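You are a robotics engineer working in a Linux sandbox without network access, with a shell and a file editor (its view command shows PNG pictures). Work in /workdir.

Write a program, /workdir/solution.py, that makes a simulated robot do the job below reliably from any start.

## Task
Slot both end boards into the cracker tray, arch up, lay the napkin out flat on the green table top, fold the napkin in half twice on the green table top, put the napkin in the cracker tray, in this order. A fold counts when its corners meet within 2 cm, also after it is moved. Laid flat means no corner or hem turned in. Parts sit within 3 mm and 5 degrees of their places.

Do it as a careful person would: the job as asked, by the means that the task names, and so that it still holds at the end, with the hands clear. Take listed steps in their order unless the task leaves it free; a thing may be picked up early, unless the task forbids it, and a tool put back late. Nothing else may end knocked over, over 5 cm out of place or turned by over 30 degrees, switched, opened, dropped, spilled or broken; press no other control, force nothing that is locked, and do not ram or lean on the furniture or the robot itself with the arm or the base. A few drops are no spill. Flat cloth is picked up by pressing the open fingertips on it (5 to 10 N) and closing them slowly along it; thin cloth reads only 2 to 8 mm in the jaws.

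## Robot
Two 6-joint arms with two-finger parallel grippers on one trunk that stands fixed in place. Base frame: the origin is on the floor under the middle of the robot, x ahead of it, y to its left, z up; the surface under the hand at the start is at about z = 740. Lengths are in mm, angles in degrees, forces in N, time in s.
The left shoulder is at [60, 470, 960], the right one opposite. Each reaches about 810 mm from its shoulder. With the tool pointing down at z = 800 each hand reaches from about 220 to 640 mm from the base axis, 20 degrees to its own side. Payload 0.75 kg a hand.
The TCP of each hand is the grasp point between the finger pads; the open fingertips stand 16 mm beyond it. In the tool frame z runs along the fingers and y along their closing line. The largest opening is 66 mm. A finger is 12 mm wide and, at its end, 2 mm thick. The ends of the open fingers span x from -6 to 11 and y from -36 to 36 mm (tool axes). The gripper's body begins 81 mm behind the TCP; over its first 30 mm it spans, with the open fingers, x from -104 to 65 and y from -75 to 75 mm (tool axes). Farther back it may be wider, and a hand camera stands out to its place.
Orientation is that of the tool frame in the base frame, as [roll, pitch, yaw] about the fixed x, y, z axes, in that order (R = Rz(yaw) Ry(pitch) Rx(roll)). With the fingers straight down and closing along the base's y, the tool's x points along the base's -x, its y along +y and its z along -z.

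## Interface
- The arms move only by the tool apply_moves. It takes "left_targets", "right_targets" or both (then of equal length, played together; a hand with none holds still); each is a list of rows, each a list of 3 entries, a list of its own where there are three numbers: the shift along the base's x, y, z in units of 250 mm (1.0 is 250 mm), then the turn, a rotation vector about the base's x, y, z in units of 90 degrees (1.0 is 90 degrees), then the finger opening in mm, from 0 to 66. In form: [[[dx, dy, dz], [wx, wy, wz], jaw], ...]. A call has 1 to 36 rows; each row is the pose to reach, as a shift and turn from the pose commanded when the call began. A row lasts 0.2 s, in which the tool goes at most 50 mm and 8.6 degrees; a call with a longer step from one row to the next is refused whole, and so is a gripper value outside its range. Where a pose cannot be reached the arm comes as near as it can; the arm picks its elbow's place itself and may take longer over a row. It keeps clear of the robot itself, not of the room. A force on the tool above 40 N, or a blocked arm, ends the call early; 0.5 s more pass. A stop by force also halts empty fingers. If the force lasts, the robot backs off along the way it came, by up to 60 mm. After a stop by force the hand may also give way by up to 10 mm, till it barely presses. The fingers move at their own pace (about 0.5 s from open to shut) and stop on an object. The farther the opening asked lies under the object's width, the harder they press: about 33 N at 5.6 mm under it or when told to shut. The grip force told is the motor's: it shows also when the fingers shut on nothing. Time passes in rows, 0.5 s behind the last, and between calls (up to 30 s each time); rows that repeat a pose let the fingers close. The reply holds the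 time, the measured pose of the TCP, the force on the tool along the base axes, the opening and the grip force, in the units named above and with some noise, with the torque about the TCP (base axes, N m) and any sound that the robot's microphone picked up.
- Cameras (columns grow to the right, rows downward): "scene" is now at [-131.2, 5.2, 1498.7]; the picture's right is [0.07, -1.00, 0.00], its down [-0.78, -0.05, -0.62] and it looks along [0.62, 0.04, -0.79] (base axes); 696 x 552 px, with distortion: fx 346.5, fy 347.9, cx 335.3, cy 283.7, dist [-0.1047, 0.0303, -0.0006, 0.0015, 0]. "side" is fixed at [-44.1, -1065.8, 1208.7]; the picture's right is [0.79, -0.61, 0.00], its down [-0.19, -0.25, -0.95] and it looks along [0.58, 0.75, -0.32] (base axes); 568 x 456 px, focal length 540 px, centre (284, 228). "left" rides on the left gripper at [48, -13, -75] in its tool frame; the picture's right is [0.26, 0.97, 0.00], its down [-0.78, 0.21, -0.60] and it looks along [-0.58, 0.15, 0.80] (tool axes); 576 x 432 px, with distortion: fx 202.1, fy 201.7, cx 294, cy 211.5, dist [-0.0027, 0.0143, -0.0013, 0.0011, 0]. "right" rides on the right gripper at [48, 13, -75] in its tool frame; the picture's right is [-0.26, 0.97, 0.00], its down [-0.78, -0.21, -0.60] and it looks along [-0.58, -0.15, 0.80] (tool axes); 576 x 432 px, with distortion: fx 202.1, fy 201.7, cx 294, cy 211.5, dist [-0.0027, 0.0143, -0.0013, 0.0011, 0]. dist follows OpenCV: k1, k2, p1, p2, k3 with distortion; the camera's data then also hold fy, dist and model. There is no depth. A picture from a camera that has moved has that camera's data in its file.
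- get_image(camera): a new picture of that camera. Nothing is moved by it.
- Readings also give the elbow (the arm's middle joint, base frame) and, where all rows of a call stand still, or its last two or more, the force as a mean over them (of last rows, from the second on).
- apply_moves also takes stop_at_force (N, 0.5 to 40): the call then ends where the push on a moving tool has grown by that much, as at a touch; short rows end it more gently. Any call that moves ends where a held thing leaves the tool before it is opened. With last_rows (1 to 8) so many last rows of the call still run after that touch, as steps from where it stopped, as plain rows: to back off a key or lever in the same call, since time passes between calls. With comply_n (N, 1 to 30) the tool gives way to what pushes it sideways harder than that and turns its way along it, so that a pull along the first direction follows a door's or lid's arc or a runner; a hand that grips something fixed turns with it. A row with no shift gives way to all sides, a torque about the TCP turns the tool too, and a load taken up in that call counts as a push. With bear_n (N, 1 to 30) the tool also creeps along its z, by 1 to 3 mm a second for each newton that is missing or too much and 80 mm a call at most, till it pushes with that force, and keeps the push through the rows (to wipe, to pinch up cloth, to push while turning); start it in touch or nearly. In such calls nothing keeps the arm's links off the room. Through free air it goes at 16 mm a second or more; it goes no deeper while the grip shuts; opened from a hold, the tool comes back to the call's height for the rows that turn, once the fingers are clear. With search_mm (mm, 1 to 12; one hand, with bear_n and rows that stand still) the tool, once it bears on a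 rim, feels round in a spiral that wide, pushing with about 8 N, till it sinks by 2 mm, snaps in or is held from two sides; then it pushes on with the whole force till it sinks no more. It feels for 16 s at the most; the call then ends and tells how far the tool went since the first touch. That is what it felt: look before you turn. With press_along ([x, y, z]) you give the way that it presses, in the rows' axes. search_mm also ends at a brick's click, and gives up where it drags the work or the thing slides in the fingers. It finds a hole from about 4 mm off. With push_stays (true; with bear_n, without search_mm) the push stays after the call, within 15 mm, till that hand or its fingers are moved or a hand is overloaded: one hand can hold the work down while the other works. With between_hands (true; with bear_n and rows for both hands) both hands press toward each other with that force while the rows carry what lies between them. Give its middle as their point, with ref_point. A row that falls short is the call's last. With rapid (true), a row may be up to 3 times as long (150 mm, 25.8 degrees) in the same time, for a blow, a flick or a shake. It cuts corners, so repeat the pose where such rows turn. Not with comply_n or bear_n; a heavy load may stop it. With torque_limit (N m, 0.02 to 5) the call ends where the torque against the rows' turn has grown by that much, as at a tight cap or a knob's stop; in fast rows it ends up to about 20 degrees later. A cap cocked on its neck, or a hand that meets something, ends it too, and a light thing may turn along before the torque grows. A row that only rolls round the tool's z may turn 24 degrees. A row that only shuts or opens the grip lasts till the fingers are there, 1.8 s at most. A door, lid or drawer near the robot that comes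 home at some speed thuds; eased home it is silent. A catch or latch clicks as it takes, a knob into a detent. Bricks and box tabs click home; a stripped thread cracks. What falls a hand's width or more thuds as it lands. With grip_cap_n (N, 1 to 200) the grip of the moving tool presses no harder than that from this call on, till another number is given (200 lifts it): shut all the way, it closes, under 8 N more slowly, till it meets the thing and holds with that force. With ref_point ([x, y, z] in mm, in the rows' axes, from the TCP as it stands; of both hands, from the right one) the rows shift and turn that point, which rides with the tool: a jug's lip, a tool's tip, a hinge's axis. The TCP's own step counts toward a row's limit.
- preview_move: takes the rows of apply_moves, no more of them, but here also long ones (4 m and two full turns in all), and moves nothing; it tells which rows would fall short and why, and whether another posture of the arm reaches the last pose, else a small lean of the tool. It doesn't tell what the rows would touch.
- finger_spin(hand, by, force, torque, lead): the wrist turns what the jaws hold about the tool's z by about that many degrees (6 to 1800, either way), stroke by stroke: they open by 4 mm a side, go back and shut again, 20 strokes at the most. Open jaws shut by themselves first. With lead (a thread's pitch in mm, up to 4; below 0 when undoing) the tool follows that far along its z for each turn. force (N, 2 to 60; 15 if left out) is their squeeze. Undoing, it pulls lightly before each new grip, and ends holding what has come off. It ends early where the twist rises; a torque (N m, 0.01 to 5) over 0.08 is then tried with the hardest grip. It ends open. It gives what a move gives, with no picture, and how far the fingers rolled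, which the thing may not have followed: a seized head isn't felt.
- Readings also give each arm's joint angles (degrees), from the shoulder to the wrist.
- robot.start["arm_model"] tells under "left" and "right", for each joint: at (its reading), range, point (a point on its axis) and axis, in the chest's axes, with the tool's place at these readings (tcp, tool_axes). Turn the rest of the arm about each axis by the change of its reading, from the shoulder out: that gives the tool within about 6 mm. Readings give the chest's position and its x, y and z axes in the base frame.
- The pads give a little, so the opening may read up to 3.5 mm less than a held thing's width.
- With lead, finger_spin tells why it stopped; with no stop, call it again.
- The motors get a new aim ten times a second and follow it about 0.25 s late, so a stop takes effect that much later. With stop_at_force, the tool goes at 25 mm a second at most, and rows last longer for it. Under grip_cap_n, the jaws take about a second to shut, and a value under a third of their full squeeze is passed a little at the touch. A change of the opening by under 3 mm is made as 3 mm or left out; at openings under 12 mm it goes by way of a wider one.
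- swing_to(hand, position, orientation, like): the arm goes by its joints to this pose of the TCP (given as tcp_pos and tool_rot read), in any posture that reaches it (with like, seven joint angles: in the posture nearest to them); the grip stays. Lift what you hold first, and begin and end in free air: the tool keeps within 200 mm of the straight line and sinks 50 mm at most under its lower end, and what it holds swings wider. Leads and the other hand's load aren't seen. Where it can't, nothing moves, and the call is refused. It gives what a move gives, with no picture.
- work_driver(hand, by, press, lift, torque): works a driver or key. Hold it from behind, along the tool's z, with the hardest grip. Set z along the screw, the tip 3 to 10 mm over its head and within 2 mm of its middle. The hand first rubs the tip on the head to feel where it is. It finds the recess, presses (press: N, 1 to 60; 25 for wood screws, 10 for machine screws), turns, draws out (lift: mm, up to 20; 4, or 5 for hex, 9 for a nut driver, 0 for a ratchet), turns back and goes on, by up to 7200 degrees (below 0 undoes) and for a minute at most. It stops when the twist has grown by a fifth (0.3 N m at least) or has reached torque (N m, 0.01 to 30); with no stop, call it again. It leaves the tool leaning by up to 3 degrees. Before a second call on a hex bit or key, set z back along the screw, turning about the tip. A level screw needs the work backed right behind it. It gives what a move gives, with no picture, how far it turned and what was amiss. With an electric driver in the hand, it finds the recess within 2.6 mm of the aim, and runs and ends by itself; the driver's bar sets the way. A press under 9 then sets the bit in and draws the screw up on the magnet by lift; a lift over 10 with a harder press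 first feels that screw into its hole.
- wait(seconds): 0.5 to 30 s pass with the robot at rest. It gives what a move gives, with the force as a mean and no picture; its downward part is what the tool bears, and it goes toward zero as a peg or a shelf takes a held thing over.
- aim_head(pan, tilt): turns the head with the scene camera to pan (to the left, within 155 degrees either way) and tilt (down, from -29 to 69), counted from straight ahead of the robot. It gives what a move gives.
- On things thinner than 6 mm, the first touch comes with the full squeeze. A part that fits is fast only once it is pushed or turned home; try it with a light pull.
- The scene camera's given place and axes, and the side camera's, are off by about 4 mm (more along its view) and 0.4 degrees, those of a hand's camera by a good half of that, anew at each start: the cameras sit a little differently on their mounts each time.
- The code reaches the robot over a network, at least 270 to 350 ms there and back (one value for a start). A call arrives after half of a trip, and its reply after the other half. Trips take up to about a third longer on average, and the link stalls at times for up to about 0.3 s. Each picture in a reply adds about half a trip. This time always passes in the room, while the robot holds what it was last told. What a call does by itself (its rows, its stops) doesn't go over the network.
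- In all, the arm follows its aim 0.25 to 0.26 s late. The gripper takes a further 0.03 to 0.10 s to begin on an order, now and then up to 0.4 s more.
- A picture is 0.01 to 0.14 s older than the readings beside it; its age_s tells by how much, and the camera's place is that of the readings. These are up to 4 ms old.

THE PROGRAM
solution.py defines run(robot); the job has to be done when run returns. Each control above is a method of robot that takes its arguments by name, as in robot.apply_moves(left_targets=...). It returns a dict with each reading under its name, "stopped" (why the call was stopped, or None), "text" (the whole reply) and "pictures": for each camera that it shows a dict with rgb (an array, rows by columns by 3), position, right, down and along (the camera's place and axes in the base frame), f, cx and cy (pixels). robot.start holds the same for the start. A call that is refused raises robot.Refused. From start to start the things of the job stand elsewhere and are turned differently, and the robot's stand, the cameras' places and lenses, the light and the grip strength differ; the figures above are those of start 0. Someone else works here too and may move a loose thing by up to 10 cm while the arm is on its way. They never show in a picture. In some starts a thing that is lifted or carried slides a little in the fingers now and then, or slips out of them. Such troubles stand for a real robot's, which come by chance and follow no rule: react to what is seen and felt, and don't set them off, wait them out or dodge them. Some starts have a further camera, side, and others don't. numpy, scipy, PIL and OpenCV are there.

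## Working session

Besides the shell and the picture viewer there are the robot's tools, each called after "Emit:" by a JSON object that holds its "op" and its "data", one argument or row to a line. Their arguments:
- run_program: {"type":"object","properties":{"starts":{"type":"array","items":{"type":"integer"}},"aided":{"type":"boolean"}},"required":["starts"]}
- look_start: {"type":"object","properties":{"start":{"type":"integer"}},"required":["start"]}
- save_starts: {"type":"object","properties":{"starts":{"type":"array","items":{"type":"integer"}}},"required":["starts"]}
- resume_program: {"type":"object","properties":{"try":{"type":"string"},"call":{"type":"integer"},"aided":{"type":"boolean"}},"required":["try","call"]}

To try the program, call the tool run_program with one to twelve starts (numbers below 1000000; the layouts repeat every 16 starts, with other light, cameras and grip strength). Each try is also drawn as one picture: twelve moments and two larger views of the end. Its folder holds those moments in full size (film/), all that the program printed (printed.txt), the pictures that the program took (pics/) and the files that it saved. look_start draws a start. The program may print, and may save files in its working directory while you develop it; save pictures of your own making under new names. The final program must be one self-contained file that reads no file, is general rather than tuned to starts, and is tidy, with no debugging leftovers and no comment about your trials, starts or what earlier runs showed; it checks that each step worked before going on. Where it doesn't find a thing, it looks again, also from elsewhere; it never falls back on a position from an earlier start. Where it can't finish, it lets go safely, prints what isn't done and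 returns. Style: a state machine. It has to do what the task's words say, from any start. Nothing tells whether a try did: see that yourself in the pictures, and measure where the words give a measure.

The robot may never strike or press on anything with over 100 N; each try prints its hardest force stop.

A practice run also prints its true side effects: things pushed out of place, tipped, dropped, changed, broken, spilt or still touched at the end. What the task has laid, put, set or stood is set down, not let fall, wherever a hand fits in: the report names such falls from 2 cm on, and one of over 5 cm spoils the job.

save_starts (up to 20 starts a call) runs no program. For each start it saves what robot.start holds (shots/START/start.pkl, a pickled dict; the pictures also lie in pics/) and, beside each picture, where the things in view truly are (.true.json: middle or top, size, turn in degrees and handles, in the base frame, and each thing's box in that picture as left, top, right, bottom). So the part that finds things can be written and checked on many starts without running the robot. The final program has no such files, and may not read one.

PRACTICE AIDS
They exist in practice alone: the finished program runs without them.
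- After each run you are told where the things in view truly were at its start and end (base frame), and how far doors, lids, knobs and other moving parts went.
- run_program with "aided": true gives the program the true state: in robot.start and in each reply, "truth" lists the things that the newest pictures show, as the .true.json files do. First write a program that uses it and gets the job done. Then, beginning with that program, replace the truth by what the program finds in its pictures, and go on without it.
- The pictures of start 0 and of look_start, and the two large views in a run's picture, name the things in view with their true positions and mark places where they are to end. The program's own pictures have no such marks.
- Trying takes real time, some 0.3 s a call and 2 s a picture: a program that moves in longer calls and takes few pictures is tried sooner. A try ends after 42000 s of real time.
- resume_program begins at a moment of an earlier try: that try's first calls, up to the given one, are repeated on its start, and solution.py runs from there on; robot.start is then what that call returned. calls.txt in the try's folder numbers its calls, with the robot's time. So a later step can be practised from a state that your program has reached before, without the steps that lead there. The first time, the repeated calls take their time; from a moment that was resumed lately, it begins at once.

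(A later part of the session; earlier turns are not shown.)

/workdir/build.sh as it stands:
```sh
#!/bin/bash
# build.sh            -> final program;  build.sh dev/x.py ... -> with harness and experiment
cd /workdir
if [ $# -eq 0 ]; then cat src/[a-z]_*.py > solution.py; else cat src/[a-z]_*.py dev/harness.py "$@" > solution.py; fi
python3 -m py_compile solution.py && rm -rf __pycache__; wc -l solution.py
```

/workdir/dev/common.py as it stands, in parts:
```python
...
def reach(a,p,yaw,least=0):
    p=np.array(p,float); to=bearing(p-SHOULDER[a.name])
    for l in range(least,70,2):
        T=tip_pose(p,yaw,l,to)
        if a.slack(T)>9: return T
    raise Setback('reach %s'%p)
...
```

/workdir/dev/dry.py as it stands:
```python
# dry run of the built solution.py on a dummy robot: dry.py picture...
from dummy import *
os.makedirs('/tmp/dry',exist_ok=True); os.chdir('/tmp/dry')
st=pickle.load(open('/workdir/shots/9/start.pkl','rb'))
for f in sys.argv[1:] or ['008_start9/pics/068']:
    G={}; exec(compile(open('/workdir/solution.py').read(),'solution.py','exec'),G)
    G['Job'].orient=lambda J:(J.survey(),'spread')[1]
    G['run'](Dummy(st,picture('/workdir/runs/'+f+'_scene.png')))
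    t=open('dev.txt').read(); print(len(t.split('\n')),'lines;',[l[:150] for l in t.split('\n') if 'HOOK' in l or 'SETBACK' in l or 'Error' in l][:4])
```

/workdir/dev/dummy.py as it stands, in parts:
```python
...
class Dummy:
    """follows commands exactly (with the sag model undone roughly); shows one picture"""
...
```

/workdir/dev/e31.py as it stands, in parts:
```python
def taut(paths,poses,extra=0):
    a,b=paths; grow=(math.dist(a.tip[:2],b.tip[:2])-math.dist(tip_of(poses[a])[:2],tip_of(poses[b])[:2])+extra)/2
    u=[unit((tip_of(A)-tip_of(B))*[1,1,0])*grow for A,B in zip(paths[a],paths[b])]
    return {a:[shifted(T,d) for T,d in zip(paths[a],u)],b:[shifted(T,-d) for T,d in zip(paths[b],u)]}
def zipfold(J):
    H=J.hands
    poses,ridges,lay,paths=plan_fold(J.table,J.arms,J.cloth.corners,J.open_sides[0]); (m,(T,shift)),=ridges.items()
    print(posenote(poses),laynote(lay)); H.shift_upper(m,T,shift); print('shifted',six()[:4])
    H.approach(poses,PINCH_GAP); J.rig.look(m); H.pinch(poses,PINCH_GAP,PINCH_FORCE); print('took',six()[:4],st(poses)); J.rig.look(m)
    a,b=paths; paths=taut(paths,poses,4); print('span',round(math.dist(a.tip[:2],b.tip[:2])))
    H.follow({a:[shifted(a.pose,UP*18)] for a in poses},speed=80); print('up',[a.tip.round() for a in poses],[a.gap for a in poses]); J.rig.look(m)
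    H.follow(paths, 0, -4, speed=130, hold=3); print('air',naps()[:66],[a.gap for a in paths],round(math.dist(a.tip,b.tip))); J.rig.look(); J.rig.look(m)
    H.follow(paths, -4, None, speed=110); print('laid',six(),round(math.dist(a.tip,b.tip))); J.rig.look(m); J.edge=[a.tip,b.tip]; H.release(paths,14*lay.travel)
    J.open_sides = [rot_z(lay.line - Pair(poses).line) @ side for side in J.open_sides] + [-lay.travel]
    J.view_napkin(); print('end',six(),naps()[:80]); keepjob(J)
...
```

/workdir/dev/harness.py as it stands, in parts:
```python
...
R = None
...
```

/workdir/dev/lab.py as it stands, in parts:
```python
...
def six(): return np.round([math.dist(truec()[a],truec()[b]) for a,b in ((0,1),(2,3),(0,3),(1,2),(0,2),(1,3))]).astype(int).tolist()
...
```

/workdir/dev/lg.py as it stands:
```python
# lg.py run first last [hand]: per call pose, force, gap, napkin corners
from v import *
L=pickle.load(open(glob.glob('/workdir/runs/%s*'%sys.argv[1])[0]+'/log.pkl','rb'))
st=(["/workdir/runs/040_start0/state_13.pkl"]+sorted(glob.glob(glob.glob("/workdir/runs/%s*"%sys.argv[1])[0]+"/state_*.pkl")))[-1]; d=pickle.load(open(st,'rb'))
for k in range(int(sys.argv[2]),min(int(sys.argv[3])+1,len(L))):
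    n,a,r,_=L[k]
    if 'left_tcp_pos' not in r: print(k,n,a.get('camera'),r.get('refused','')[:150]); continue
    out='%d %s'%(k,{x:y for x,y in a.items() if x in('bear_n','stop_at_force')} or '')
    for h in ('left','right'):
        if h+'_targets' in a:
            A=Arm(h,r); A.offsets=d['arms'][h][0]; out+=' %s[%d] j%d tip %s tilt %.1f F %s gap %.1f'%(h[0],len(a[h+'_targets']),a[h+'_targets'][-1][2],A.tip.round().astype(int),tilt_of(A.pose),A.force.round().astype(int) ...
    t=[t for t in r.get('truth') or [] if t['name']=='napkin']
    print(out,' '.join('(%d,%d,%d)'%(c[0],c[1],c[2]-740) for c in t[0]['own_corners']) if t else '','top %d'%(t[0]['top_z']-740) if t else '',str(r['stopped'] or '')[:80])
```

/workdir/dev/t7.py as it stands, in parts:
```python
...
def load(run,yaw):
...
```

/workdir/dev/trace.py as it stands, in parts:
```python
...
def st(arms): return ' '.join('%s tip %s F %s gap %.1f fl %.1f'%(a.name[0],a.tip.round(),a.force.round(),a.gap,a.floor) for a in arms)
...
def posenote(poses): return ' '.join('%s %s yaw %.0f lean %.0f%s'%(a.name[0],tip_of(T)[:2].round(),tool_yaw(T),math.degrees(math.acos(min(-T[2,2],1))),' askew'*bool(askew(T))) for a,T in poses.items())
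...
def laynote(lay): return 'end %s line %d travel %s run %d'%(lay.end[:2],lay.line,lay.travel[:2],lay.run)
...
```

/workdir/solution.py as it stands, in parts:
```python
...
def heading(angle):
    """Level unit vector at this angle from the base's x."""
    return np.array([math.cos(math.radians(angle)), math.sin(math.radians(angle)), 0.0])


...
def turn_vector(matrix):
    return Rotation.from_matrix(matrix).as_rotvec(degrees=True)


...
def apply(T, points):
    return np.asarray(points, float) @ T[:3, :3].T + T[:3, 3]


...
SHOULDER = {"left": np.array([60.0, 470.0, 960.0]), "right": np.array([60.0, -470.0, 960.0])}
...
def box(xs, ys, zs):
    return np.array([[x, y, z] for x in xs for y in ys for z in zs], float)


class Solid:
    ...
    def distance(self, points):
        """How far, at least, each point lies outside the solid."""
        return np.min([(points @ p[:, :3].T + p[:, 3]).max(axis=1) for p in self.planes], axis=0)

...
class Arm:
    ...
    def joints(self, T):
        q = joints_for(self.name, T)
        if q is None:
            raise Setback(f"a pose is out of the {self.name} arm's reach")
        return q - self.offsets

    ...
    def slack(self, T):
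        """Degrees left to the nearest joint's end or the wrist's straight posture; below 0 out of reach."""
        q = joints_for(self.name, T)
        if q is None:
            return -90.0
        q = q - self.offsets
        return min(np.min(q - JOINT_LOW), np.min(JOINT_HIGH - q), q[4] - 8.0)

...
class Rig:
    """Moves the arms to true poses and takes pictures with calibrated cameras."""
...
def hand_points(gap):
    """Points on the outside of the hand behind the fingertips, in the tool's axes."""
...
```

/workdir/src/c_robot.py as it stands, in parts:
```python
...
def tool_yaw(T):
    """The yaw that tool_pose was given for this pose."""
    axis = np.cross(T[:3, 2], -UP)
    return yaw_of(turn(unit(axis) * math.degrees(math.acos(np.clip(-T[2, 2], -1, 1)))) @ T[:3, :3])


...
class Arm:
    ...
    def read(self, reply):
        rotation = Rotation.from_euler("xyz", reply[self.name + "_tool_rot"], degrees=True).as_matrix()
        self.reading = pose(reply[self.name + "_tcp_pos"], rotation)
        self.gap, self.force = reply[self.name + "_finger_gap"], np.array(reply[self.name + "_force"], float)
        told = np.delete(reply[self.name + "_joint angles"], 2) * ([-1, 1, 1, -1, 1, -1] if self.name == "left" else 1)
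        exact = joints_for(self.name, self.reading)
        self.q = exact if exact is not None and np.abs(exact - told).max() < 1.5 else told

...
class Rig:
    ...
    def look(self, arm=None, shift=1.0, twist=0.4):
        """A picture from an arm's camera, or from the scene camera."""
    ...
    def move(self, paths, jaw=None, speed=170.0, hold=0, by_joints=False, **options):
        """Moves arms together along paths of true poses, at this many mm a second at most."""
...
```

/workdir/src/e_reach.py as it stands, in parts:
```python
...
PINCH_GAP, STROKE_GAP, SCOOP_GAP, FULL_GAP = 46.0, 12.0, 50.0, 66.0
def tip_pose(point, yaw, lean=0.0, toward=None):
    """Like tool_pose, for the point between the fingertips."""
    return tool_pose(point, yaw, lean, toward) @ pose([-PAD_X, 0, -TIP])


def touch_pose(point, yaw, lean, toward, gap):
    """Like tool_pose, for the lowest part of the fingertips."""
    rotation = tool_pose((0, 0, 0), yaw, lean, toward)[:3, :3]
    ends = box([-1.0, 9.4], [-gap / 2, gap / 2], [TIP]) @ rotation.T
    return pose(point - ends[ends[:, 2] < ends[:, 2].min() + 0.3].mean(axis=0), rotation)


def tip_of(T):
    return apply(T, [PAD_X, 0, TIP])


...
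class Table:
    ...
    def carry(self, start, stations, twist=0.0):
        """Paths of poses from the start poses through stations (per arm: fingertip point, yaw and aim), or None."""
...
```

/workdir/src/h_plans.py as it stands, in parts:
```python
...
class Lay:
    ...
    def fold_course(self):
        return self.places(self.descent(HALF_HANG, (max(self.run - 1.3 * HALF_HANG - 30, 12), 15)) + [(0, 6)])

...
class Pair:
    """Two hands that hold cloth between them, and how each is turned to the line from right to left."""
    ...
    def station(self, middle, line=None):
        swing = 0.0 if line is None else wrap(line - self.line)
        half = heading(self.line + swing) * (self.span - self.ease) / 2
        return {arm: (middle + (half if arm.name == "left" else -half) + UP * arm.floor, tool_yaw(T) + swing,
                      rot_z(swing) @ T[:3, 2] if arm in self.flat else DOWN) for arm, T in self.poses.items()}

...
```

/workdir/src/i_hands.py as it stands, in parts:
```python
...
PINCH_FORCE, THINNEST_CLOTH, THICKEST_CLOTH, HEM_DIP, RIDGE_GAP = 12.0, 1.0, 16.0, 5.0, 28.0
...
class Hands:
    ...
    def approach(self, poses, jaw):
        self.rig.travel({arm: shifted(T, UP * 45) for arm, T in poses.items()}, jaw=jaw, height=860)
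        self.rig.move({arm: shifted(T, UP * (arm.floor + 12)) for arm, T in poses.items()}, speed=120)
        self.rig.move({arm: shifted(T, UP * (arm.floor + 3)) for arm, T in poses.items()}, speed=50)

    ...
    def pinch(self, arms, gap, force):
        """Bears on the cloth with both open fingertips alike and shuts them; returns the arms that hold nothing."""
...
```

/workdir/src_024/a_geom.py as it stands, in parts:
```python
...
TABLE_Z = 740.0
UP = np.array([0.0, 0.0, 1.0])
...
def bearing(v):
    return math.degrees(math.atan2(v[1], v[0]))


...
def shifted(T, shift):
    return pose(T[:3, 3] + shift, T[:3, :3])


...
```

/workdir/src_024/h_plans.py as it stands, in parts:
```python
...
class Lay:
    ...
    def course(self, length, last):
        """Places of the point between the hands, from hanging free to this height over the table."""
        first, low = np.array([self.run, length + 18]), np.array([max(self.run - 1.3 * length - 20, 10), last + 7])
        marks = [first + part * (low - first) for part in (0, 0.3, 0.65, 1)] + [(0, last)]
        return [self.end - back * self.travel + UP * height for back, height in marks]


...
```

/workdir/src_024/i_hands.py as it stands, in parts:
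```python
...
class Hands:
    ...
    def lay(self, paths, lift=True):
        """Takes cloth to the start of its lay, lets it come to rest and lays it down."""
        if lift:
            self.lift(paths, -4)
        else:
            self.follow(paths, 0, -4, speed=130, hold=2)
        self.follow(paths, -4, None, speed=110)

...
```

```bash
cd /workdir
python3 - <<'E'
s=open('dev/e31.py').read()
a=s.index("    print(posenote(poses),laynote(lay)); H.shift_upper"); b=s.index("    a,b=paths; paths=taut")
s=s[:a]+'''    c=[x for x in J.arms if x is not m][0]
    H.approach({m:T},PINCH_GAP); H.pinch([m],PINCH_GAP,PINCH_FORCE); print('M',six()[:4],st([m]))
    poses[m]=tip_pose(tip_of(T)+UP*2,tool_yaw(T),38,bearing(shift))
    J.rig.move({m:[shifted(m.pose,UP*12),shifted(poses[m],UP*12)]},speed=60,hold=1); J.rig.look(m)
    H.approach({c:poses[c]},PINCH_GAP); H.pinch([c],PINCH_GAP,PINCH_FORCE); print('took',six()[:4],st(poses)); J.rig.look(m)
    pair=Pair({x:x.pose for x in J.arms},ease=-2); course=lay.fold_course(); top=np.array([pair.middle[0],pair.middle[1],course[0][2]])
    paths=J.table.carry(pair.poses,[pair.station(pair.middle+UP*30),pair.station(top),pair.station((top+course[0])/2+UP*15,lay.line)]+[pair.station(p,lay.line) for p in course]); a,b=paths
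'''+s[b:].replace("a,b=paths; paths=taut(paths,poses,4); ","")
open('dev/e33.py','w').write(s)
E
./build.sh dev/trace.py dev/lab.py dev/e33.py; cd dev; python3 dry.py 040_start0/pics/097 | head -13; rm -rf /tmp/tick_*
```

```text
2429 solution.py
M [348, 347, 6, 6] r tip [345.  39. 746.] F [0. 0. 0.] gap 2.0 fl 4.5
took [348, 347, 6, 6] l tip [488.  38. 746.] F [0. 0. 0.] gap 2.0 fl 3.8 r tip [341.  36. 744.] F [0. 0. 0.] gap 2.0 fl 4.5
span 147
up [array([483.,  40., 753.]), array([342.,  36., 762.])] [2, 2]
air unseen [2, 2] 149
laid [348, 347, 6, 6, 350, 344] 149
end [348, 347, 6, 6, 350, 344] unseen
r [390. -38.] yaw 179 lean 25 askew end [ 408.8 -422.6] line 171 travel [-0.1 -1. ] run 172
grip 2 [348, 347, 6, 6, 350, 344]
hang [348, 347, 6, 6, 350, 344] unseen 2
tray [348, 347, 6, 6, 350, 344] unseen
calls 41 sim 75 real 7
16 lines; []
```

Emit:
{"op": "resume_program", "data": {
  "try": "040_start0",
  "call": 72,
  "aided": true
}}

```text
start 0: the program ran to its end; ended at 238 s after 15 calls; force stops 0; side effects: party napkin is still touched; picture: runs/049_start0/film.png
truly, at the start (base frame, mm): cracker tray middle [418.0, -350.0, 761.0], turned -8.0 degrees; end board middle [612.0, -293.0, 775.0], turned -100.0 degrees; end board middle [655.0, -301.0, 775.0], turned -100.0 degrees; napkin middle [425.0, 376.0, 759.0], its own corners [[376.0, 390.0, 740.0], [350.0, 308.0, 741.0], [526.0, 376.0, 741.0], [437.0, 501.0, 741.0]], 28% lying open; green table top top [595.0, 40.0, 740.0], turned -90.0 degrees; cracker tray top [418.0, -350.0, 748.0], turned -8.0 degrees; pineapple pulp bundle middle [365.0, -740.0, 763.0], turned -90.0 degrees; small saucer middle [365.0, -740.0, 748.0], turned -90.0 degrees; juice glass middle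 [345.0, -855.0, 765.0], turned -90.0 degrees; wooden piston middle [400.0, -635.0, 763.0], turned -90.0 degrees; perforated sleeve middle [535.0, -665.0, 775.0], turned -90.0 degrees; juice pan middle [519.0, -815.0, 753.0], turned -90.0 degrees; press frame middle [472.0, -1040.0, 858.0], turned -90.0 degrees
truly, at the end (base frame, mm): cracker tray middle [418.0, -350.0, 761.0], turned -8.0 degrees; end board middle [612.0, -293.0, 775.0], turned -100.0 degrees; end board middle [655.0, -301.0, 775.0], turned -100.0 degrees; napkin middle [386.0, 39.0, 752.0], its own corners [[309.0, 189.0, 742.0], [309.0, -106.0, 742.0], [312.0, -111.0, 741.0], [312.0, 188.0, 741.0]], 41% lying open; green table top top [595.0, 40.0, 740.0], turned -90.0 degrees; cracker tray top [418.0, -350.0, 748.0], turned -8.0 degrees; leaflet middle [762.0, 117.0, 873.0], turned -90.0 degrees; board rack middle [634.0, -297.0, 749.0], turned -100.0 degrees
M [300, 304, 2, 5] r tip [350.  46. 745.] F [-4. -7. 14.] gap 8.4 fl 3.4
took [302, 304, 3, 5] l tip [489.  39. 750.] F [-3.  2.  2.] gap 0.0 fl 5.5 r tip [342.  41. 754.] F [ 1.  3. -1.] gap 2.7 fl 3.4
span 147
 "solution.py", line 1861, in follow
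    raise Setback("the napkin slipped from the fingers")
<run_path>.Setback: the napkin slipped from the fingers

calls 15 sim 238 real 275
```

```bash
cd /workdir/dev; python3 lg.py 049_start0 5 19; python3 - <<'E'
import cv2,numpy as np,glob,pickle
fs=sorted(glob.glob('/workdir/runs/049_start0/pics/*_right.png'))
ims=[cv2.imread(f) for f in fs[-2:]]
cv2.imwrite('/workdir/v/a.png',np.hstack(ims))
L=pickle.load(open('/workdir/runs/049_start0/log.pkl','rb'))
import re
for k in range(8,len(L)):
    print(k,re.findall(r"\w+ hand out of reach[^\n]*",L[k][2].get('text','')))
E
```

```text
5 {'bear_n': 12.0} r[3] j46 tip [349  44 745] tilt 0.8 F [-3 -8 11] gap 46.4 (326,212,2) (323,-132,2) (324,-134,1) (328,211,1) top 8 
6 {'bear_n': 12.0} r[4] j0 tip [350  46 745] tilt 0.1 F [-4 -7 14] gap 8.4 (313,196,2) (309,-104,2) (311,-108,1) (315,196,1) top 34 
7  r[7] j0 tip [342  42 753] tilt 0.5 F [ 3  9 -3] gap 2.7 (312,196,2) (309,-105,2) (311,-110,1) (314,195,1) top 51 
8 get_image right 
9  l[23] j46 tip [491  38 790] tilt -0.3 F [1 0 2] gap 45.6 (312,196,2) (309,-105,2) (312,-110,1) (314,195,1) top 51 
10  l[2] j46 tip [490  39 758] tilt -0.2 F [ 1 -1  2] gap 45.6 (312,196,2) (309,-105,2) (312,-110,1) (314,195,1) top 51 
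11  l[2] j46 tip [490  39 755] tilt -0.1 F [0 0 2] gap 45.6 (312,196,2) (309,-105,2) (312,-110,1) (314,195,1) top 51 
12 {'bear_n': 12.0} l[3] j46 tip [489  40 754] tilt 0.1 F [-1  2  1] gap 45.6 (312,196,2) (309,-105,2) (312,-110,1) (314,194,1) top 51 
13 {'bear_n': 12.0} l[4] j0 tip [489  39 750] tilt -0.4 F [-3  2  2] gap 0.0 (312,196,2) (309,-106,2) (312,-110,1) (314,194,1) top 50 
14 get_image right 
15  l[2] j0 tip [482  38 757] tilt 0.1 F [ 6 -8 -3] gap 0.0 r[2] j0 tip [342  39 767] tilt 0.0 F [ 3  7 -4] gap 2.7 (309,189,2) (309,-106,2) (312,-111,1) (312,188,1) top 59 
8 []
9 []
10 ['left hand out of reach, approached as far as the arm can: row 2 (row 2: the arm would meet the other arm; short by 3.0 mm and 0.0 degrees)']
11 ['left hand out of reach, approached as far as the arm can: row 2 (row 2: the arm would meet the other arm; short by 7.0 mm and 1.0 degrees)']
12 ["left hand out of reach, approached as far as the arm can: row 1 (row 1: the arm would meet the robot's body; short by 0.0 mm and 0.0 degrees)"]
13 []
14 []
15 []
```

View /workdir/v/a.png

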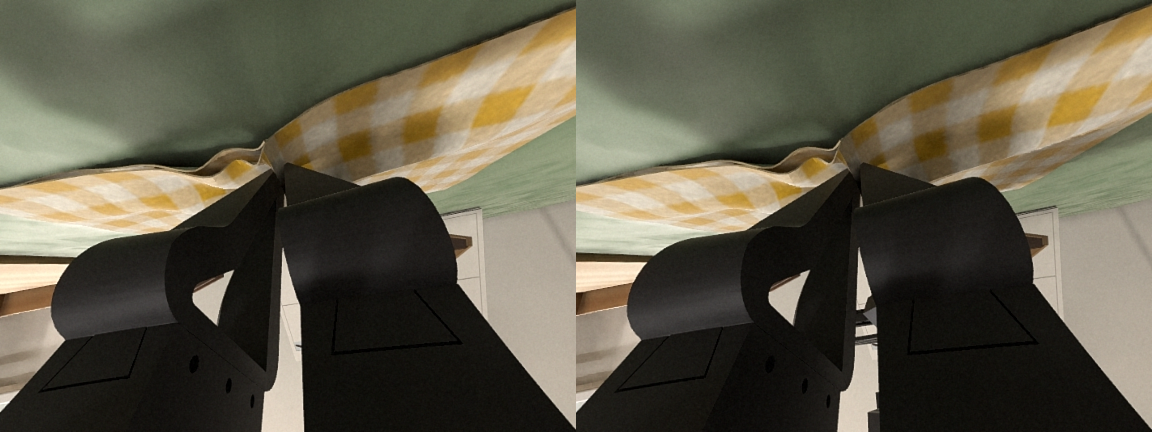

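```bash
cd /workdir; python3 - <<'E'
s=open('dev/e33.py').read()
s=s.replace("tool_yaw(T),38,bearing(shift))","tool_yaw(T),44,bearing(shift)); poses[c]=touch_pose(tip_of(poses[c])*[1,1,0]+UP*TABLE_Z,tool_yaw(poses[c]),13,bearing(shift),PINCH_GAP)")
open('dev/e33.py','w').write(s)
E
./build.sh dev/trace.py dev/lab.py dev/e33.py; cd dev; python3 dry.py 040_start0/pics/097 | head -4; rm -rf /tmp/tick_*
```

```text
2429 solution.py
M [348, 347, 6, 6] r tip [345.  39. 746.] F [0. 0. 0.] gap 2.0 fl 4.5
took [348, 347, 6, 6] l tip [493.  38. 746.] F [0. 0. 0.] gap 2.0 fl 3.9 r tip [342.  36. 744.] F [0. 0. 0.] gap 2.0 fl 4.5
span 152
up [array([488.,  40., 752.]), array([342.,  36., 762.])] [2, 2]
```

Emit:
{"op": "resume_program", "data": {
  "try": "040_start0",
  "call": 72,
  "aided": true
}}

```text
start 0: the program ran to its end; ended at 238 s after 15 calls; force stops 0; side effects: party napkin is still touched; picture: runs/050_start0/film.png
truly, at the start (base frame, mm): cracker tray middle [418.0, -350.0, 761.0], turned -8.0 degrees; end board middle [612.0, -293.0, 775.0], turned -100.0 degrees; end board middle [655.0, -301.0, 775.0], turned -100.0 degrees; napkin middle [425.0, 376.0, 759.0], its own corners [[376.0, 390.0, 740.0], [350.0, 308.0, 741.0], [526.0, 376.0, 741.0], [437.0, 501.0, 741.0]], 28% lying open; green table top top [595.0, 40.0, 740.0], turned -90.0 degrees; cracker tray top [418.0, -350.0, 748.0], turned -8.0 degrees; pineapple pulp bundle middle [365.0, -740.0, 763.0], turned -90.0 degrees; small saucer middle [365.0, -740.0, 748.0], turned -90.0 degrees; juice glass middle [345.0, -855.0, 765.0], turned -90.0 degrees; wooden piston middle [400.0, -635.0, 763.0], turned -90.0 degrees; perforated sleeve middle [535.0, -665.0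, 775.0], turned -90.0 degrees; juice pan middle [519.0, -815.0, 753.0], turned -90.0 degrees; press frame middle [472.0, -1040.0, 858.0], turned -90.0 degrees
truly, at the end (base frame, mm): cracker tray middle [418.0, -350.0, 761.0], turned -8.0 degrees; end board middle [612.0, -293.0, 775.0], turned -100.0 degrees; end board middle [655.0, -301.0, 775.0], turned -100.0 degrees; napkin middle [387.0, 40.0, 748.0], its own corners [[301.0, 190.0, 742.0], [299.0, -102.0, 744.0], [305.0, -120.0, 741.0], [303.0, 190.0, 741.0]], 45% lying open; green table top top [595.0, 40.0, 740.0], turned -90.0 degrees; cracker tray top [418.0, -350.0, 748.0], turned -8.0 degrees; leaflet middle [762.0, 117.0, 873.0], turned -90.0 degrees; board rack middle [634.0, -297.0, 749.0], turned -100.0 degrees
M [295, 306, 2, 12] r tip [351.  48. 745.] F [-1. -2. 13.] gap 8.0 fl 3.3
took [298, 312, 2, 15] l tip [498.  33. 742.] F [-10.  10.  11.] gap 0.0 fl 0.5 r tip [341.  42. 755.] F [ 0. -0.  2.] gap 2.1 fl 3.3
span 157
 "solution.py", line 1861, in follow
    raise Setback("the napkin slipped from the fingers")
<run_path>.Setback: the napkin slipped from the fingers

calls 15 sim 238 real 265
```

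```bash
cd /workdir
cat dev/harness.py; sed -n 1,200p src/a_geom.py | grep -n "SHOULDER\|UPPER_ARM\|FOREARM\|WRIST_TO\|JOINT_LOW\|JOINT_HIGH\|^def \|^TIP"; sed -n '/^def forward/,/^def joints_for/p' src/a_geom.py
```

```text
# ================= dev harness (not part of the final program)
import pickle, time, traceback, os, sys
np.set_printoptions(precision=1, suppress=True, linewidth=200)
def _strip(r):
    r = dict(r)
    if r.get("pictures"): r["pictures"] = {k: {a: b for a, b in p.items() if a != "rgb"} for k, p in r["pictures"].items()}
    return r
class Recorder:
    def __init__(s, robot):
        s._r, s.start, s.Refused = robot, robot.start, robot.Refused
        s.log = [("start", {}, _strip(robot.start), 0)]; s.truth = robot.start.get("truth"); s.t0 = time.time(); s.time = robot.start.get("time", 0)
        s.out = open("dev.txt", "w")
    def __getattr__(s, name):
        def f(**k):
            t = time.time()
            try: r = getattr(s._r, name)(**k)
            except s.Refused as e:
                s.log.append((name, k, {"refused": str(e)}, time.time() - t)); s.note("REFUSED", name, str(e)[:300]); raise
            s.log.append((name, k, _strip(r), time.time() - t))
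            if r.get("truth"): s.truth = r["truth"]
            s.time = r.get("time", s.time)
            if r.get("stopped"): s.note("  stopped:", str(r["stopped"])[:200])
            for l in r.get("text", "").split("\n"):
                if "reach" in l or "sound" in l or "heard" in l: s.note("  text:", l[:200])
            return r
        return f
    def thing(s, name): return [t for t in s.truth or [] if t["name"] == name and "centre" in t]
    def note(s, *a):
        print("[%d t%.0f r%.0f]" % (len(s.log) - 1, s.time, time.time() - s.t0), *a, file=s.out); s.out.flush()
    def save(s): pickle.dump(s.log, open("log.pkl", "wb"))
R = None
def note(*a): R.note(*a)
def keep(rig, extra=None):
    pickle.dump(dict(head=rig.head_error, extra=extra, arms={a.name: (a.offsets, a.mount, a.side, a.jaw) for a in (rig.left, rig.right)}), open("state_%d.pkl" % (len(R.log) - 1), "wb"))
    R.note("kept state")
def restore(rig, path):
    d = pickle.load(open(path, "rb")); rig.head_error = d["head"]; rig.head_doubt=(1.0,0.12)
    for a in (rig.left, rig.right): a.offsets, a.mount, a.side, a.jaw = d["arms"][a.name]
    return d["extra"]
def run(robot):
    global R
    R = Recorder(robot)
    try: experiment(R)
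    except Exception:
        R.note(traceback.format_exc()); print(traceback.format_exc()[-150:])
    finally:
        R.save(); print("calls", len(R.log) - 1, "sim %.0f real %.0f" % (R.time, time.time() - R.t0))
16:def unit(v):
21:def heading(angle):
26:def bearing(v):
30:def wrap(angle, period=360.0):
34:def turn(vector):
39:def turn_vector(matrix):
43:def rot_x(angle):
48:def rot_y(angle):
53:def rot_z(angle):
58:def pose(position=(0, 0, 0), rotation=None):
66:def inverse(T):
70:def apply(T, points):
74:def shifted(T, shift):
78:def blend(A, B, part):
84:def apart(A, B):
89:def yaw_of(T):
95:SHOULDER = {"left": np.array([60.0, 470.0, 960.0]), "right": np.array([60.0, -470.0, 960.0])}
96:UPPER_ARM = np.array([60.0, 0.0, 300.0])
97:FOREARM, WRIST_TO_TCP, TIP = 300.0, 199.7, 16.0
98:JOINT_LOW = np.array([-175.0, -104.0, 14.0, -175.0, -105.0, -175.0])
99:JOINT_HIGH = np.array([175.0, 70.0, 178.0, 175.0, 126.0, 175.0])
102:def forward(hand, q):
106:    return pose(SHOULDER[hand] + upper @ UPPER_ARM + FOREARM * fore[:, 2] + WRIST_TO_TCP * tool[:, 2], tool)
109:def joints_for(hand, T):
111:    wrist = T[:3, 3] - WRIST_TO_TCP * T[:3, 2] - SHOULDER[hand]
112:    upper, crank = np.linalg.norm(UPPER_ARM), math.degrees(math.atan2(UPPER_ARM[0], UPPER_ARM[2]))
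113:    cosine = (wrist @ wrist - upper ** 2 - FOREARM ** 2) / (2 * upper * FOREARM)
118:        FOREARM * math.sin(bend), upper + FOREARM * cosine)
def forward(hand, q):
    upper = rot_z(q[0]) @ rot_y(q[1])
    fore = upper @ rot_y(q[2])
    tool = fore @ rot_z(q[3]) @ rot_y(q[4]) @ rot_z(q[5])
    return pose(SHOULDER[hand] + upper @ UPPER_ARM + FOREARM * fore[:, 2] + WRIST_TO_TCP * tool[:, 2], tool)


def joints_for(hand, T):
```

```bash
cd /workdir; cat > dev/e34.py <<'E'
def experiment(R):
    rig=Rig(R); arms=rig.left,rig.right; rng=np.random.default_rng(1); out=[]
    start={a:a.reading for a in arms}
    def row(a,T): S=start[a]; return [((T[:3,3]-S[:3,3])/250).tolist(),(turn_vector(T[:3,:3]@S[:3,:3].T)/90).tolist(),float(gap)]
    def ask(kind,P):
        args={a.name+'_targets':[row(a,T)] for a,T in P.items()}
        try: t=R._r.preview_move(**args)['text']
        except R.Refused as e: t='REFUSED '+str(e)
        out.append((kind,{a.name:T for a,T in P.items()},gap,t))
    n=0
    while n<520:
        gap=rng.choice([0,46]); mid=np.array([rng.uniform(320,520),rng.uniform(-100,180),rng.choice([748,748,800,900,1030])]); line=rng.uniform(-10,190); span=rng.uniform(90,260); P={}
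        for a,s in zip(arms,(1,-1)):
            p=mid+heading(line)*s*span/2; yaw=line+rng.choice([0,180,0,180,90,270])+rng.normal()*12
            toward=rng.choice([line,line+180,bearing(p-SHOULDER[a.name])])+rng.normal()*15
            P[a]=tip_pose(p,yaw,rng.uniform(0,48),toward)
        if min(a.slack(T) for a,T in P.items())<4 or max(abs(a.joints(T)[5]) for a,T in P.items())>150: continue
        B=[apply(T,hand_points(gap)) for T in P.values()]; W=[apply(T,box([0],[0],[-115,-145,-175,-200])) for T in P.values()]
        if min(b[:,0].min() for b in B)<215 or min(b[:,2].min() for b in B)<742: continue
        d=min(spatial.distance.cdist(*B).min()-10,spatial.distance.cdist(W[0],B[1]).min()-45,spatial.distance.cdist(W[1],B[0]).min()-45,spatial.distance.cdist(*W).min()-110)
        if not -8<d<42: continue
        ask('pair',P); n+=1
    n=0
    while n<160:
        gap=46; a=arms[n%2]; p=np.array([rng.uniform(215,380),rng.uniform(-60,300)*(1-2*(n%2)),rng.choice([745,745,780])]); yaw=rng.uniform(0,360)
        T=tip_pose(p,yaw,rng.uniform(0,48),rng.choice([yaw,yaw+180,0]))
        if a.slack(T)<4 or abs(a.joints(T)[5])>150: continue
        b=apply(T,hand_points(gap)); d=np.hypot(np.maximum(b[:,0]-176,0),np.maximum(b[:,2]-828,0)).min()-np.minimum(176-b[:,0],828-b[:,2]).clip(0).max()
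        if not -12<d<35: continue
        ask('one',{a:T}); n+=1
    pickle.dump(out,open('previews.pkl','wb')); print(out[0][3][:300]); print(out[1][3][:300])
E
./build.sh dev/harness.py dev/e34.py; cd dev; cat dummy.py | head -30; python3 - <<'E'
from dummy import *
import time
os.makedirs('/tmp/dry',exist_ok=True); os.chdir('/tmp/dry')
st=pickle.load(open('/workdir/shots/9/start.pkl','rb'))
G={}; exec(compile(open('/workdir/solution.py').read(),'solution.py','exec'),G)
D=Dummy(st,None); D.preview_move=lambda **k:{'text':'ok'}
t=time.time(); G['run'](D); print(time.time()-t)
E
```

```text
2263 solution.py
from v import *
import time
class Dummy:
    """follows commands exactly (with the sag model undone roughly); shows one picture"""
    class Refused(Exception): pass
    def __init__(s,start,pic):
        s.pic=pic; s.T={h:rd(start,h) for h in('left','right')}; s.gap={'left':66,'right':66}; s.t=0; s.start=s.reply(); s.rows=0
        s.C={h:forward(h,command_for(joints_for(h,T),np.zeros(6))) for h,T in s.T.items()}
    def reply(s):
        r={'stopped':None,'text':'','time':s.t}
        for h,T in s.T.items():
            q=joints_for(h,T); r[h+'_tcp_pos']=T[:3,3]; r[h+'_tool_rot']=Rotation.from_matrix(T[:3,:3]).as_euler('xyz',degrees=True)
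            r[h+'_finger_gap']=s.gap[h]; r[h+'_force']=[0,0,0]; r[h+'_joint angles']=np.insert(q*([-1,1,1,-1,1,-1] if h=='left' else 1),2,0)
        return r
    def get_image(s,camera): return {'pictures':{camera:s.pic}}
    def apply_moves(s,**k):
        for h in s.T:
            rows=k.get(h+'_targets')
            if not rows: continue
            P=np.array([[0,0,0]]+[r[0] for r in rows])*250; assert len(rows)<=36 and np.linalg.norm(np.diff(P,axis=0),axis=1).max()<=50.01,('step',np.linalg.norm(np.diff(P,axis=0),axis=1).round(),s.reply()[h+'_joint angles'].round(),s.T[h][:3,3].round())
            q=joints_for(h,s.T[h]); C0=s.C[h]; n=len(rows)
            for d,w,j in rows:
                C=pose(C0[:3,3]+np.array(d)*250,turn(np.array(w)*90)@C0[:3,:3]); c=joints_for(h,C)
                if c is None: r=s.reply(); r['stopped']='short'; return r
                assert apart(C,s.C[h])[1]<8.61,'turn'
                for _ in range(3): q=q+np.clip(0,c-command_for(q,np.ones(6)),c-command_for(q,-np.ones(6)))
                s.C[h]=C; s.T[h]=forward(h,q); s.gap[h]=max(j,2)
        s.t+=n*.2+.8
        return s.reply()
def picture(f):
ok
ok
calls 0 sim 0 real 5
4.649112224578857
```

Emit:
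{"op": "run_program", "data": {
  "starts": [0],
  "aided": true
}}

```text
start 0: the program ran to its end; ended at 282 s after 680 calls; force stops 0; side effects: none; picture: runs/051_start0/film.png
truly, at the start (base frame, mm): cracker tray middle [418.0, -350.0, 761.0], turned -8.0 degrees; end board middle [612.0, -293.0, 775.0], turned -100.0 degrees; end board middle [655.0, -301.0, 775.0], turned -100.0 degrees; napkin middle [425.0, 376.0, 759.0], its own corners [[376.0, 390.0, 740.0], [350.0, 308.0, 741.0], [526.0, 376.0, 741.0], [437.0, 501.0, 741.0]], 28% lying open; green table top top [595.0, 40.0, 740.0], turned -90.0 degrees; cracker tray top [418.0, -350.0, 748.0], turned -8.0 degrees; pineapple pulp bundle middle [365.0, -740.0, 763.0], turned -90.0 degrees; small saucer middle [365.0, -740.0, 748.0], turned -90.0 degrees; juice glass middle [345.0, -855.0, 765.0], turned -90.0 degrees; wooden piston middle [400.0, -635.0, 763.0], turned -90.0 degrees; perforated sleeve middle [535.0, -665.0, 775.0], turned -90.0 degrees; juice pan middle [519.0, -815.0, 753.0], turned -90.0 degrees; press frame middle [472.0, -1040.0, 858.0], turned -90.0 degrees
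truly, at the end (base frame, mm): cracker tray middle [418.0, -350.0, 761.0], turned -8.0 degrees; end board middle [612.0, -293.0, 775.0], turned -100.0 degrees; end board middle [655.0, -301.0, 775.0], turned -100.0 degrees; napkin middle [425.0, 376.0, 759.0], its own corners [[376.0, 390.0, 740.0], [350.0, 308.0, 741.0], [526.0, 376.0, 741.0], [437.0, 501.0, 741.0]], 28% lying open; green table top top [595.0, 40.0, 740.0], turned -90.0 degrees; cracker tray top [418.0, -350.0, 748.0], turned -8.0 degrees; pineapple pulp bundle middle [365.0, -740.0, 763.0], turned -90.0 degrees; small saucer middle [365.0, -740.0, 748.0], turned -90.0 degrees; juice glass middle [345.0, -855.0, 765.0], turned -90.0 degrees; wooden piston middle [400.0, -635.0, 763.0], turned -90.0 degrees; perforated sleeve middle [535.0, -665.0, 775.0], turned -90.0 degrees; juice pan middle [519.0, -815.0, 753.0], turned -90.0 degrees; press frame middle [472.0, -1040.0, 858.0], turned -90.0 degrees
every row is in reach
every row is in reach
calls 0 sim 0 real 729
```

```bash
cd /workdir/dev; python3 - <<'E'
import pickle,re,collections
O=pickle.load(open('/workdir/runs/051_start0/previews.pkl','rb'))
c=collections.Counter((k,re.sub(r'[-\d.]+','#',t)[:260]) for k,P,g,t in O)
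for (k,t),n in c.most_common(14): print(n,k,t.replace('\n',' | '))
E
```

```text
475 pair every row is in reach
111 one every row is in reach
17 pair left hand would fall short: row # (row #: joint # at its end (# is at the shoulder); short by # mm and # degrees; another posture of the arm reaches the last pose)
16 pair right hand would fall short: row # (row #: joint # at its end (# is at the shoulder); short by # mm and # degrees; another posture of the arm reaches the last pose)
10 one left hand would fall short: row # (row #: joint # at its end (# is at the shoulder); short by # mm and # degrees; another posture of the arm reaches the last pose)
9 one left hand would fall short: row # (row #: the arm would meet the robot's body; short by # mm and # degrees; no clear posture reaches the last pose from here; it does with the tool turned by [#, #, #] degrees about the base axes)
9 one right hand would fall short: row # (row #: the arm would meet the robot's body; short by # mm and # degrees; no clear posture reaches the last pose from here; it does with the tool turned by [#, #, #] degrees about the base axes)
9 one right hand would fall short: row # (row #: joint # at its end (# is at the shoulder); short by # mm and # degrees; another posture of the arm reaches the last pose)
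5 one left hand would fall short: row # (row #: joint # at its end (# is at the shoulder); short by # mm and # degrees; no clear posture reaches the last pose from here; it does with the tool turned by [#, #, #] degrees about the base axes)
3 one right hand would fall short: row # (row #: joint # at its end (# is at the shoulder); short by # mm and # degrees; no clear posture reaches the last pose from here; it does with the tool turned by [#, #, #] degrees about the base axes)
2 pair right hand would fall short: row # (row #: joint # at its end (# is at the shoulder); short by # mm and # degrees; no clear posture reaches the last pose from here; it does with the tool turned by [#, #, #] degrees about the base axes)
2 pair left hand would fall short: row # (row #: the arm can't take that pose from this posture; short by # mm and # degrees; another posture of the arm reaches the last pose)
2 pair left hand would fall short: row # (row #: the arm would meet the other arm; short by # mm and # degrees; another posture of the arm reaches the last pose)
1 pair right hand would fall short: row # (row #: the arm is stretched; short by # mm and # degrees; no clear posture reaches the last pose from here; it does with the tool turned by [#, #, #] degrees about the base axes)
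```

```bash
cd /workdir
python3 - <<'E'
s=open('dev/e33.py').read()
s=s.replace("touch_pose(tip_of(poses[c])*[1,1,0]+UP*TABLE_Z,tool_yaw(poses[c]),13,","touch_pose(np.array([474.,39,TABLE_Z]),tool_yaw(poses[c]),10,")
open('dev/e33.py','w').write(s)
E
./build.sh dev/trace.py dev/lab.py dev/e33.py; cd dev; python3 dry.py 040_start0/pics/097 | head -4; rm -rf /tmp/tick_*
```

```text
2429 solution.py
M [348, 347, 6, 6] r tip [345.  39. 746.] F [0. 0. 0.] gap 2.0 fl 4.5
took [348, 347, 6, 6] l tip [479.  39. 745.] F [0. 0. 0.] gap 2.0 fl 3.9 r tip [342.  36. 744.] F [0. 0. 0.] gap 2.0 fl 4.5
span 138
up [array([474.,  41., 752.]), array([342.,  36., 762.])] [2, 2]
```

Emit:
{"op": "resume_program", "data": {
  "try": "040_start0",
  "call": 72,
  "aided": true
}}

```text
start 0: the program ran to its end; ended at 238 s after 15 calls; force stops 0; side effects: party napkin is still touched; picture: runs/052_start0/film.png
truly, at the start (base frame, mm): cracker tray middle [418.0, -350.0, 761.0], turned -8.0 degrees; end board middle [612.0, -293.0, 775.0], turned -100.0 degrees; end board middle [655.0, -301.0, 775.0], turned -100.0 degrees; napkin middle [425.0, 376.0, 759.0], its own corners [[376.0, 390.0, 740.0], [350.0, 308.0, 741.0], [526.0, 376.0, 741.0], [437.0, 501.0, 741.0]], 28% lying open; green table top top [595.0, 40.0, 740.0], turned -90.0 degrees; cracker tray top [418.0, -350.0, 748.0], turned -8.0 degrees; pineapple pulp bundle middle [365.0, -740.0, 763.0], turned -90.0 degrees; small saucer middle [365.0, -740.0, 748.0], turned -90.0 degrees; juice glass middle [345.0, -855.0, 765.0], turned -90.0 degrees; wooden piston middle [400.0, -635.0, 763.0], turned -90.0 degrees; perforated sleeve middle [535.0, -665.0, 775.0], turned -90.0 degrees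; juice pan middle [519.0, -815.0, 753.0], turned -90.0 degrees; press frame middle [472.0, -1040.0, 858.0], turned -90.0 degrees
truly, at the end (base frame, mm): cracker tray middle [418.0, -350.0, 761.0], turned -8.0 degrees; end board middle [612.0, -293.0, 775.0], turned -100.0 degrees; end board middle [655.0, -301.0, 775.0], turned -100.0 degrees; napkin middle [391.0, 40.0, 747.0], its own corners [[289.0, 174.0, 741.0], [299.0, -97.0, 742.0], [317.0, -128.0, 741.0], [324.0, 211.0, 741.0]], 49% lying open; green table top top [595.0, 40.0, 740.0], turned -90.0 degrees; cracker tray top [418.0, -350.0, 748.0], turned -8.0 degrees; leaflet middle [762.0, 117.0, 873.0], turned -90.0 degrees; board rack middle [634.0, -297.0, 749.0], turned -100.0 degrees
M [262, 332, 54, 29] r tip [352.  50. 745.] F [-1. -2. 14.] gap 2.1 fl 3.2
took [271, 339, 51, 35] l tip [484.  35. 742.] F [-6.  7. 11.] gap 0.0 fl 0.5 r tip [342.  44. 757.] F [-0. -2.  1.] gap 2.1 fl 3.2
span 142
 "solution.py", line 1861, in follow
    raise Setback("the napkin slipped from the fingers")
<run_path>.Setback: the napkin slipped from the fingers

calls 15 sim 238 real 237
```

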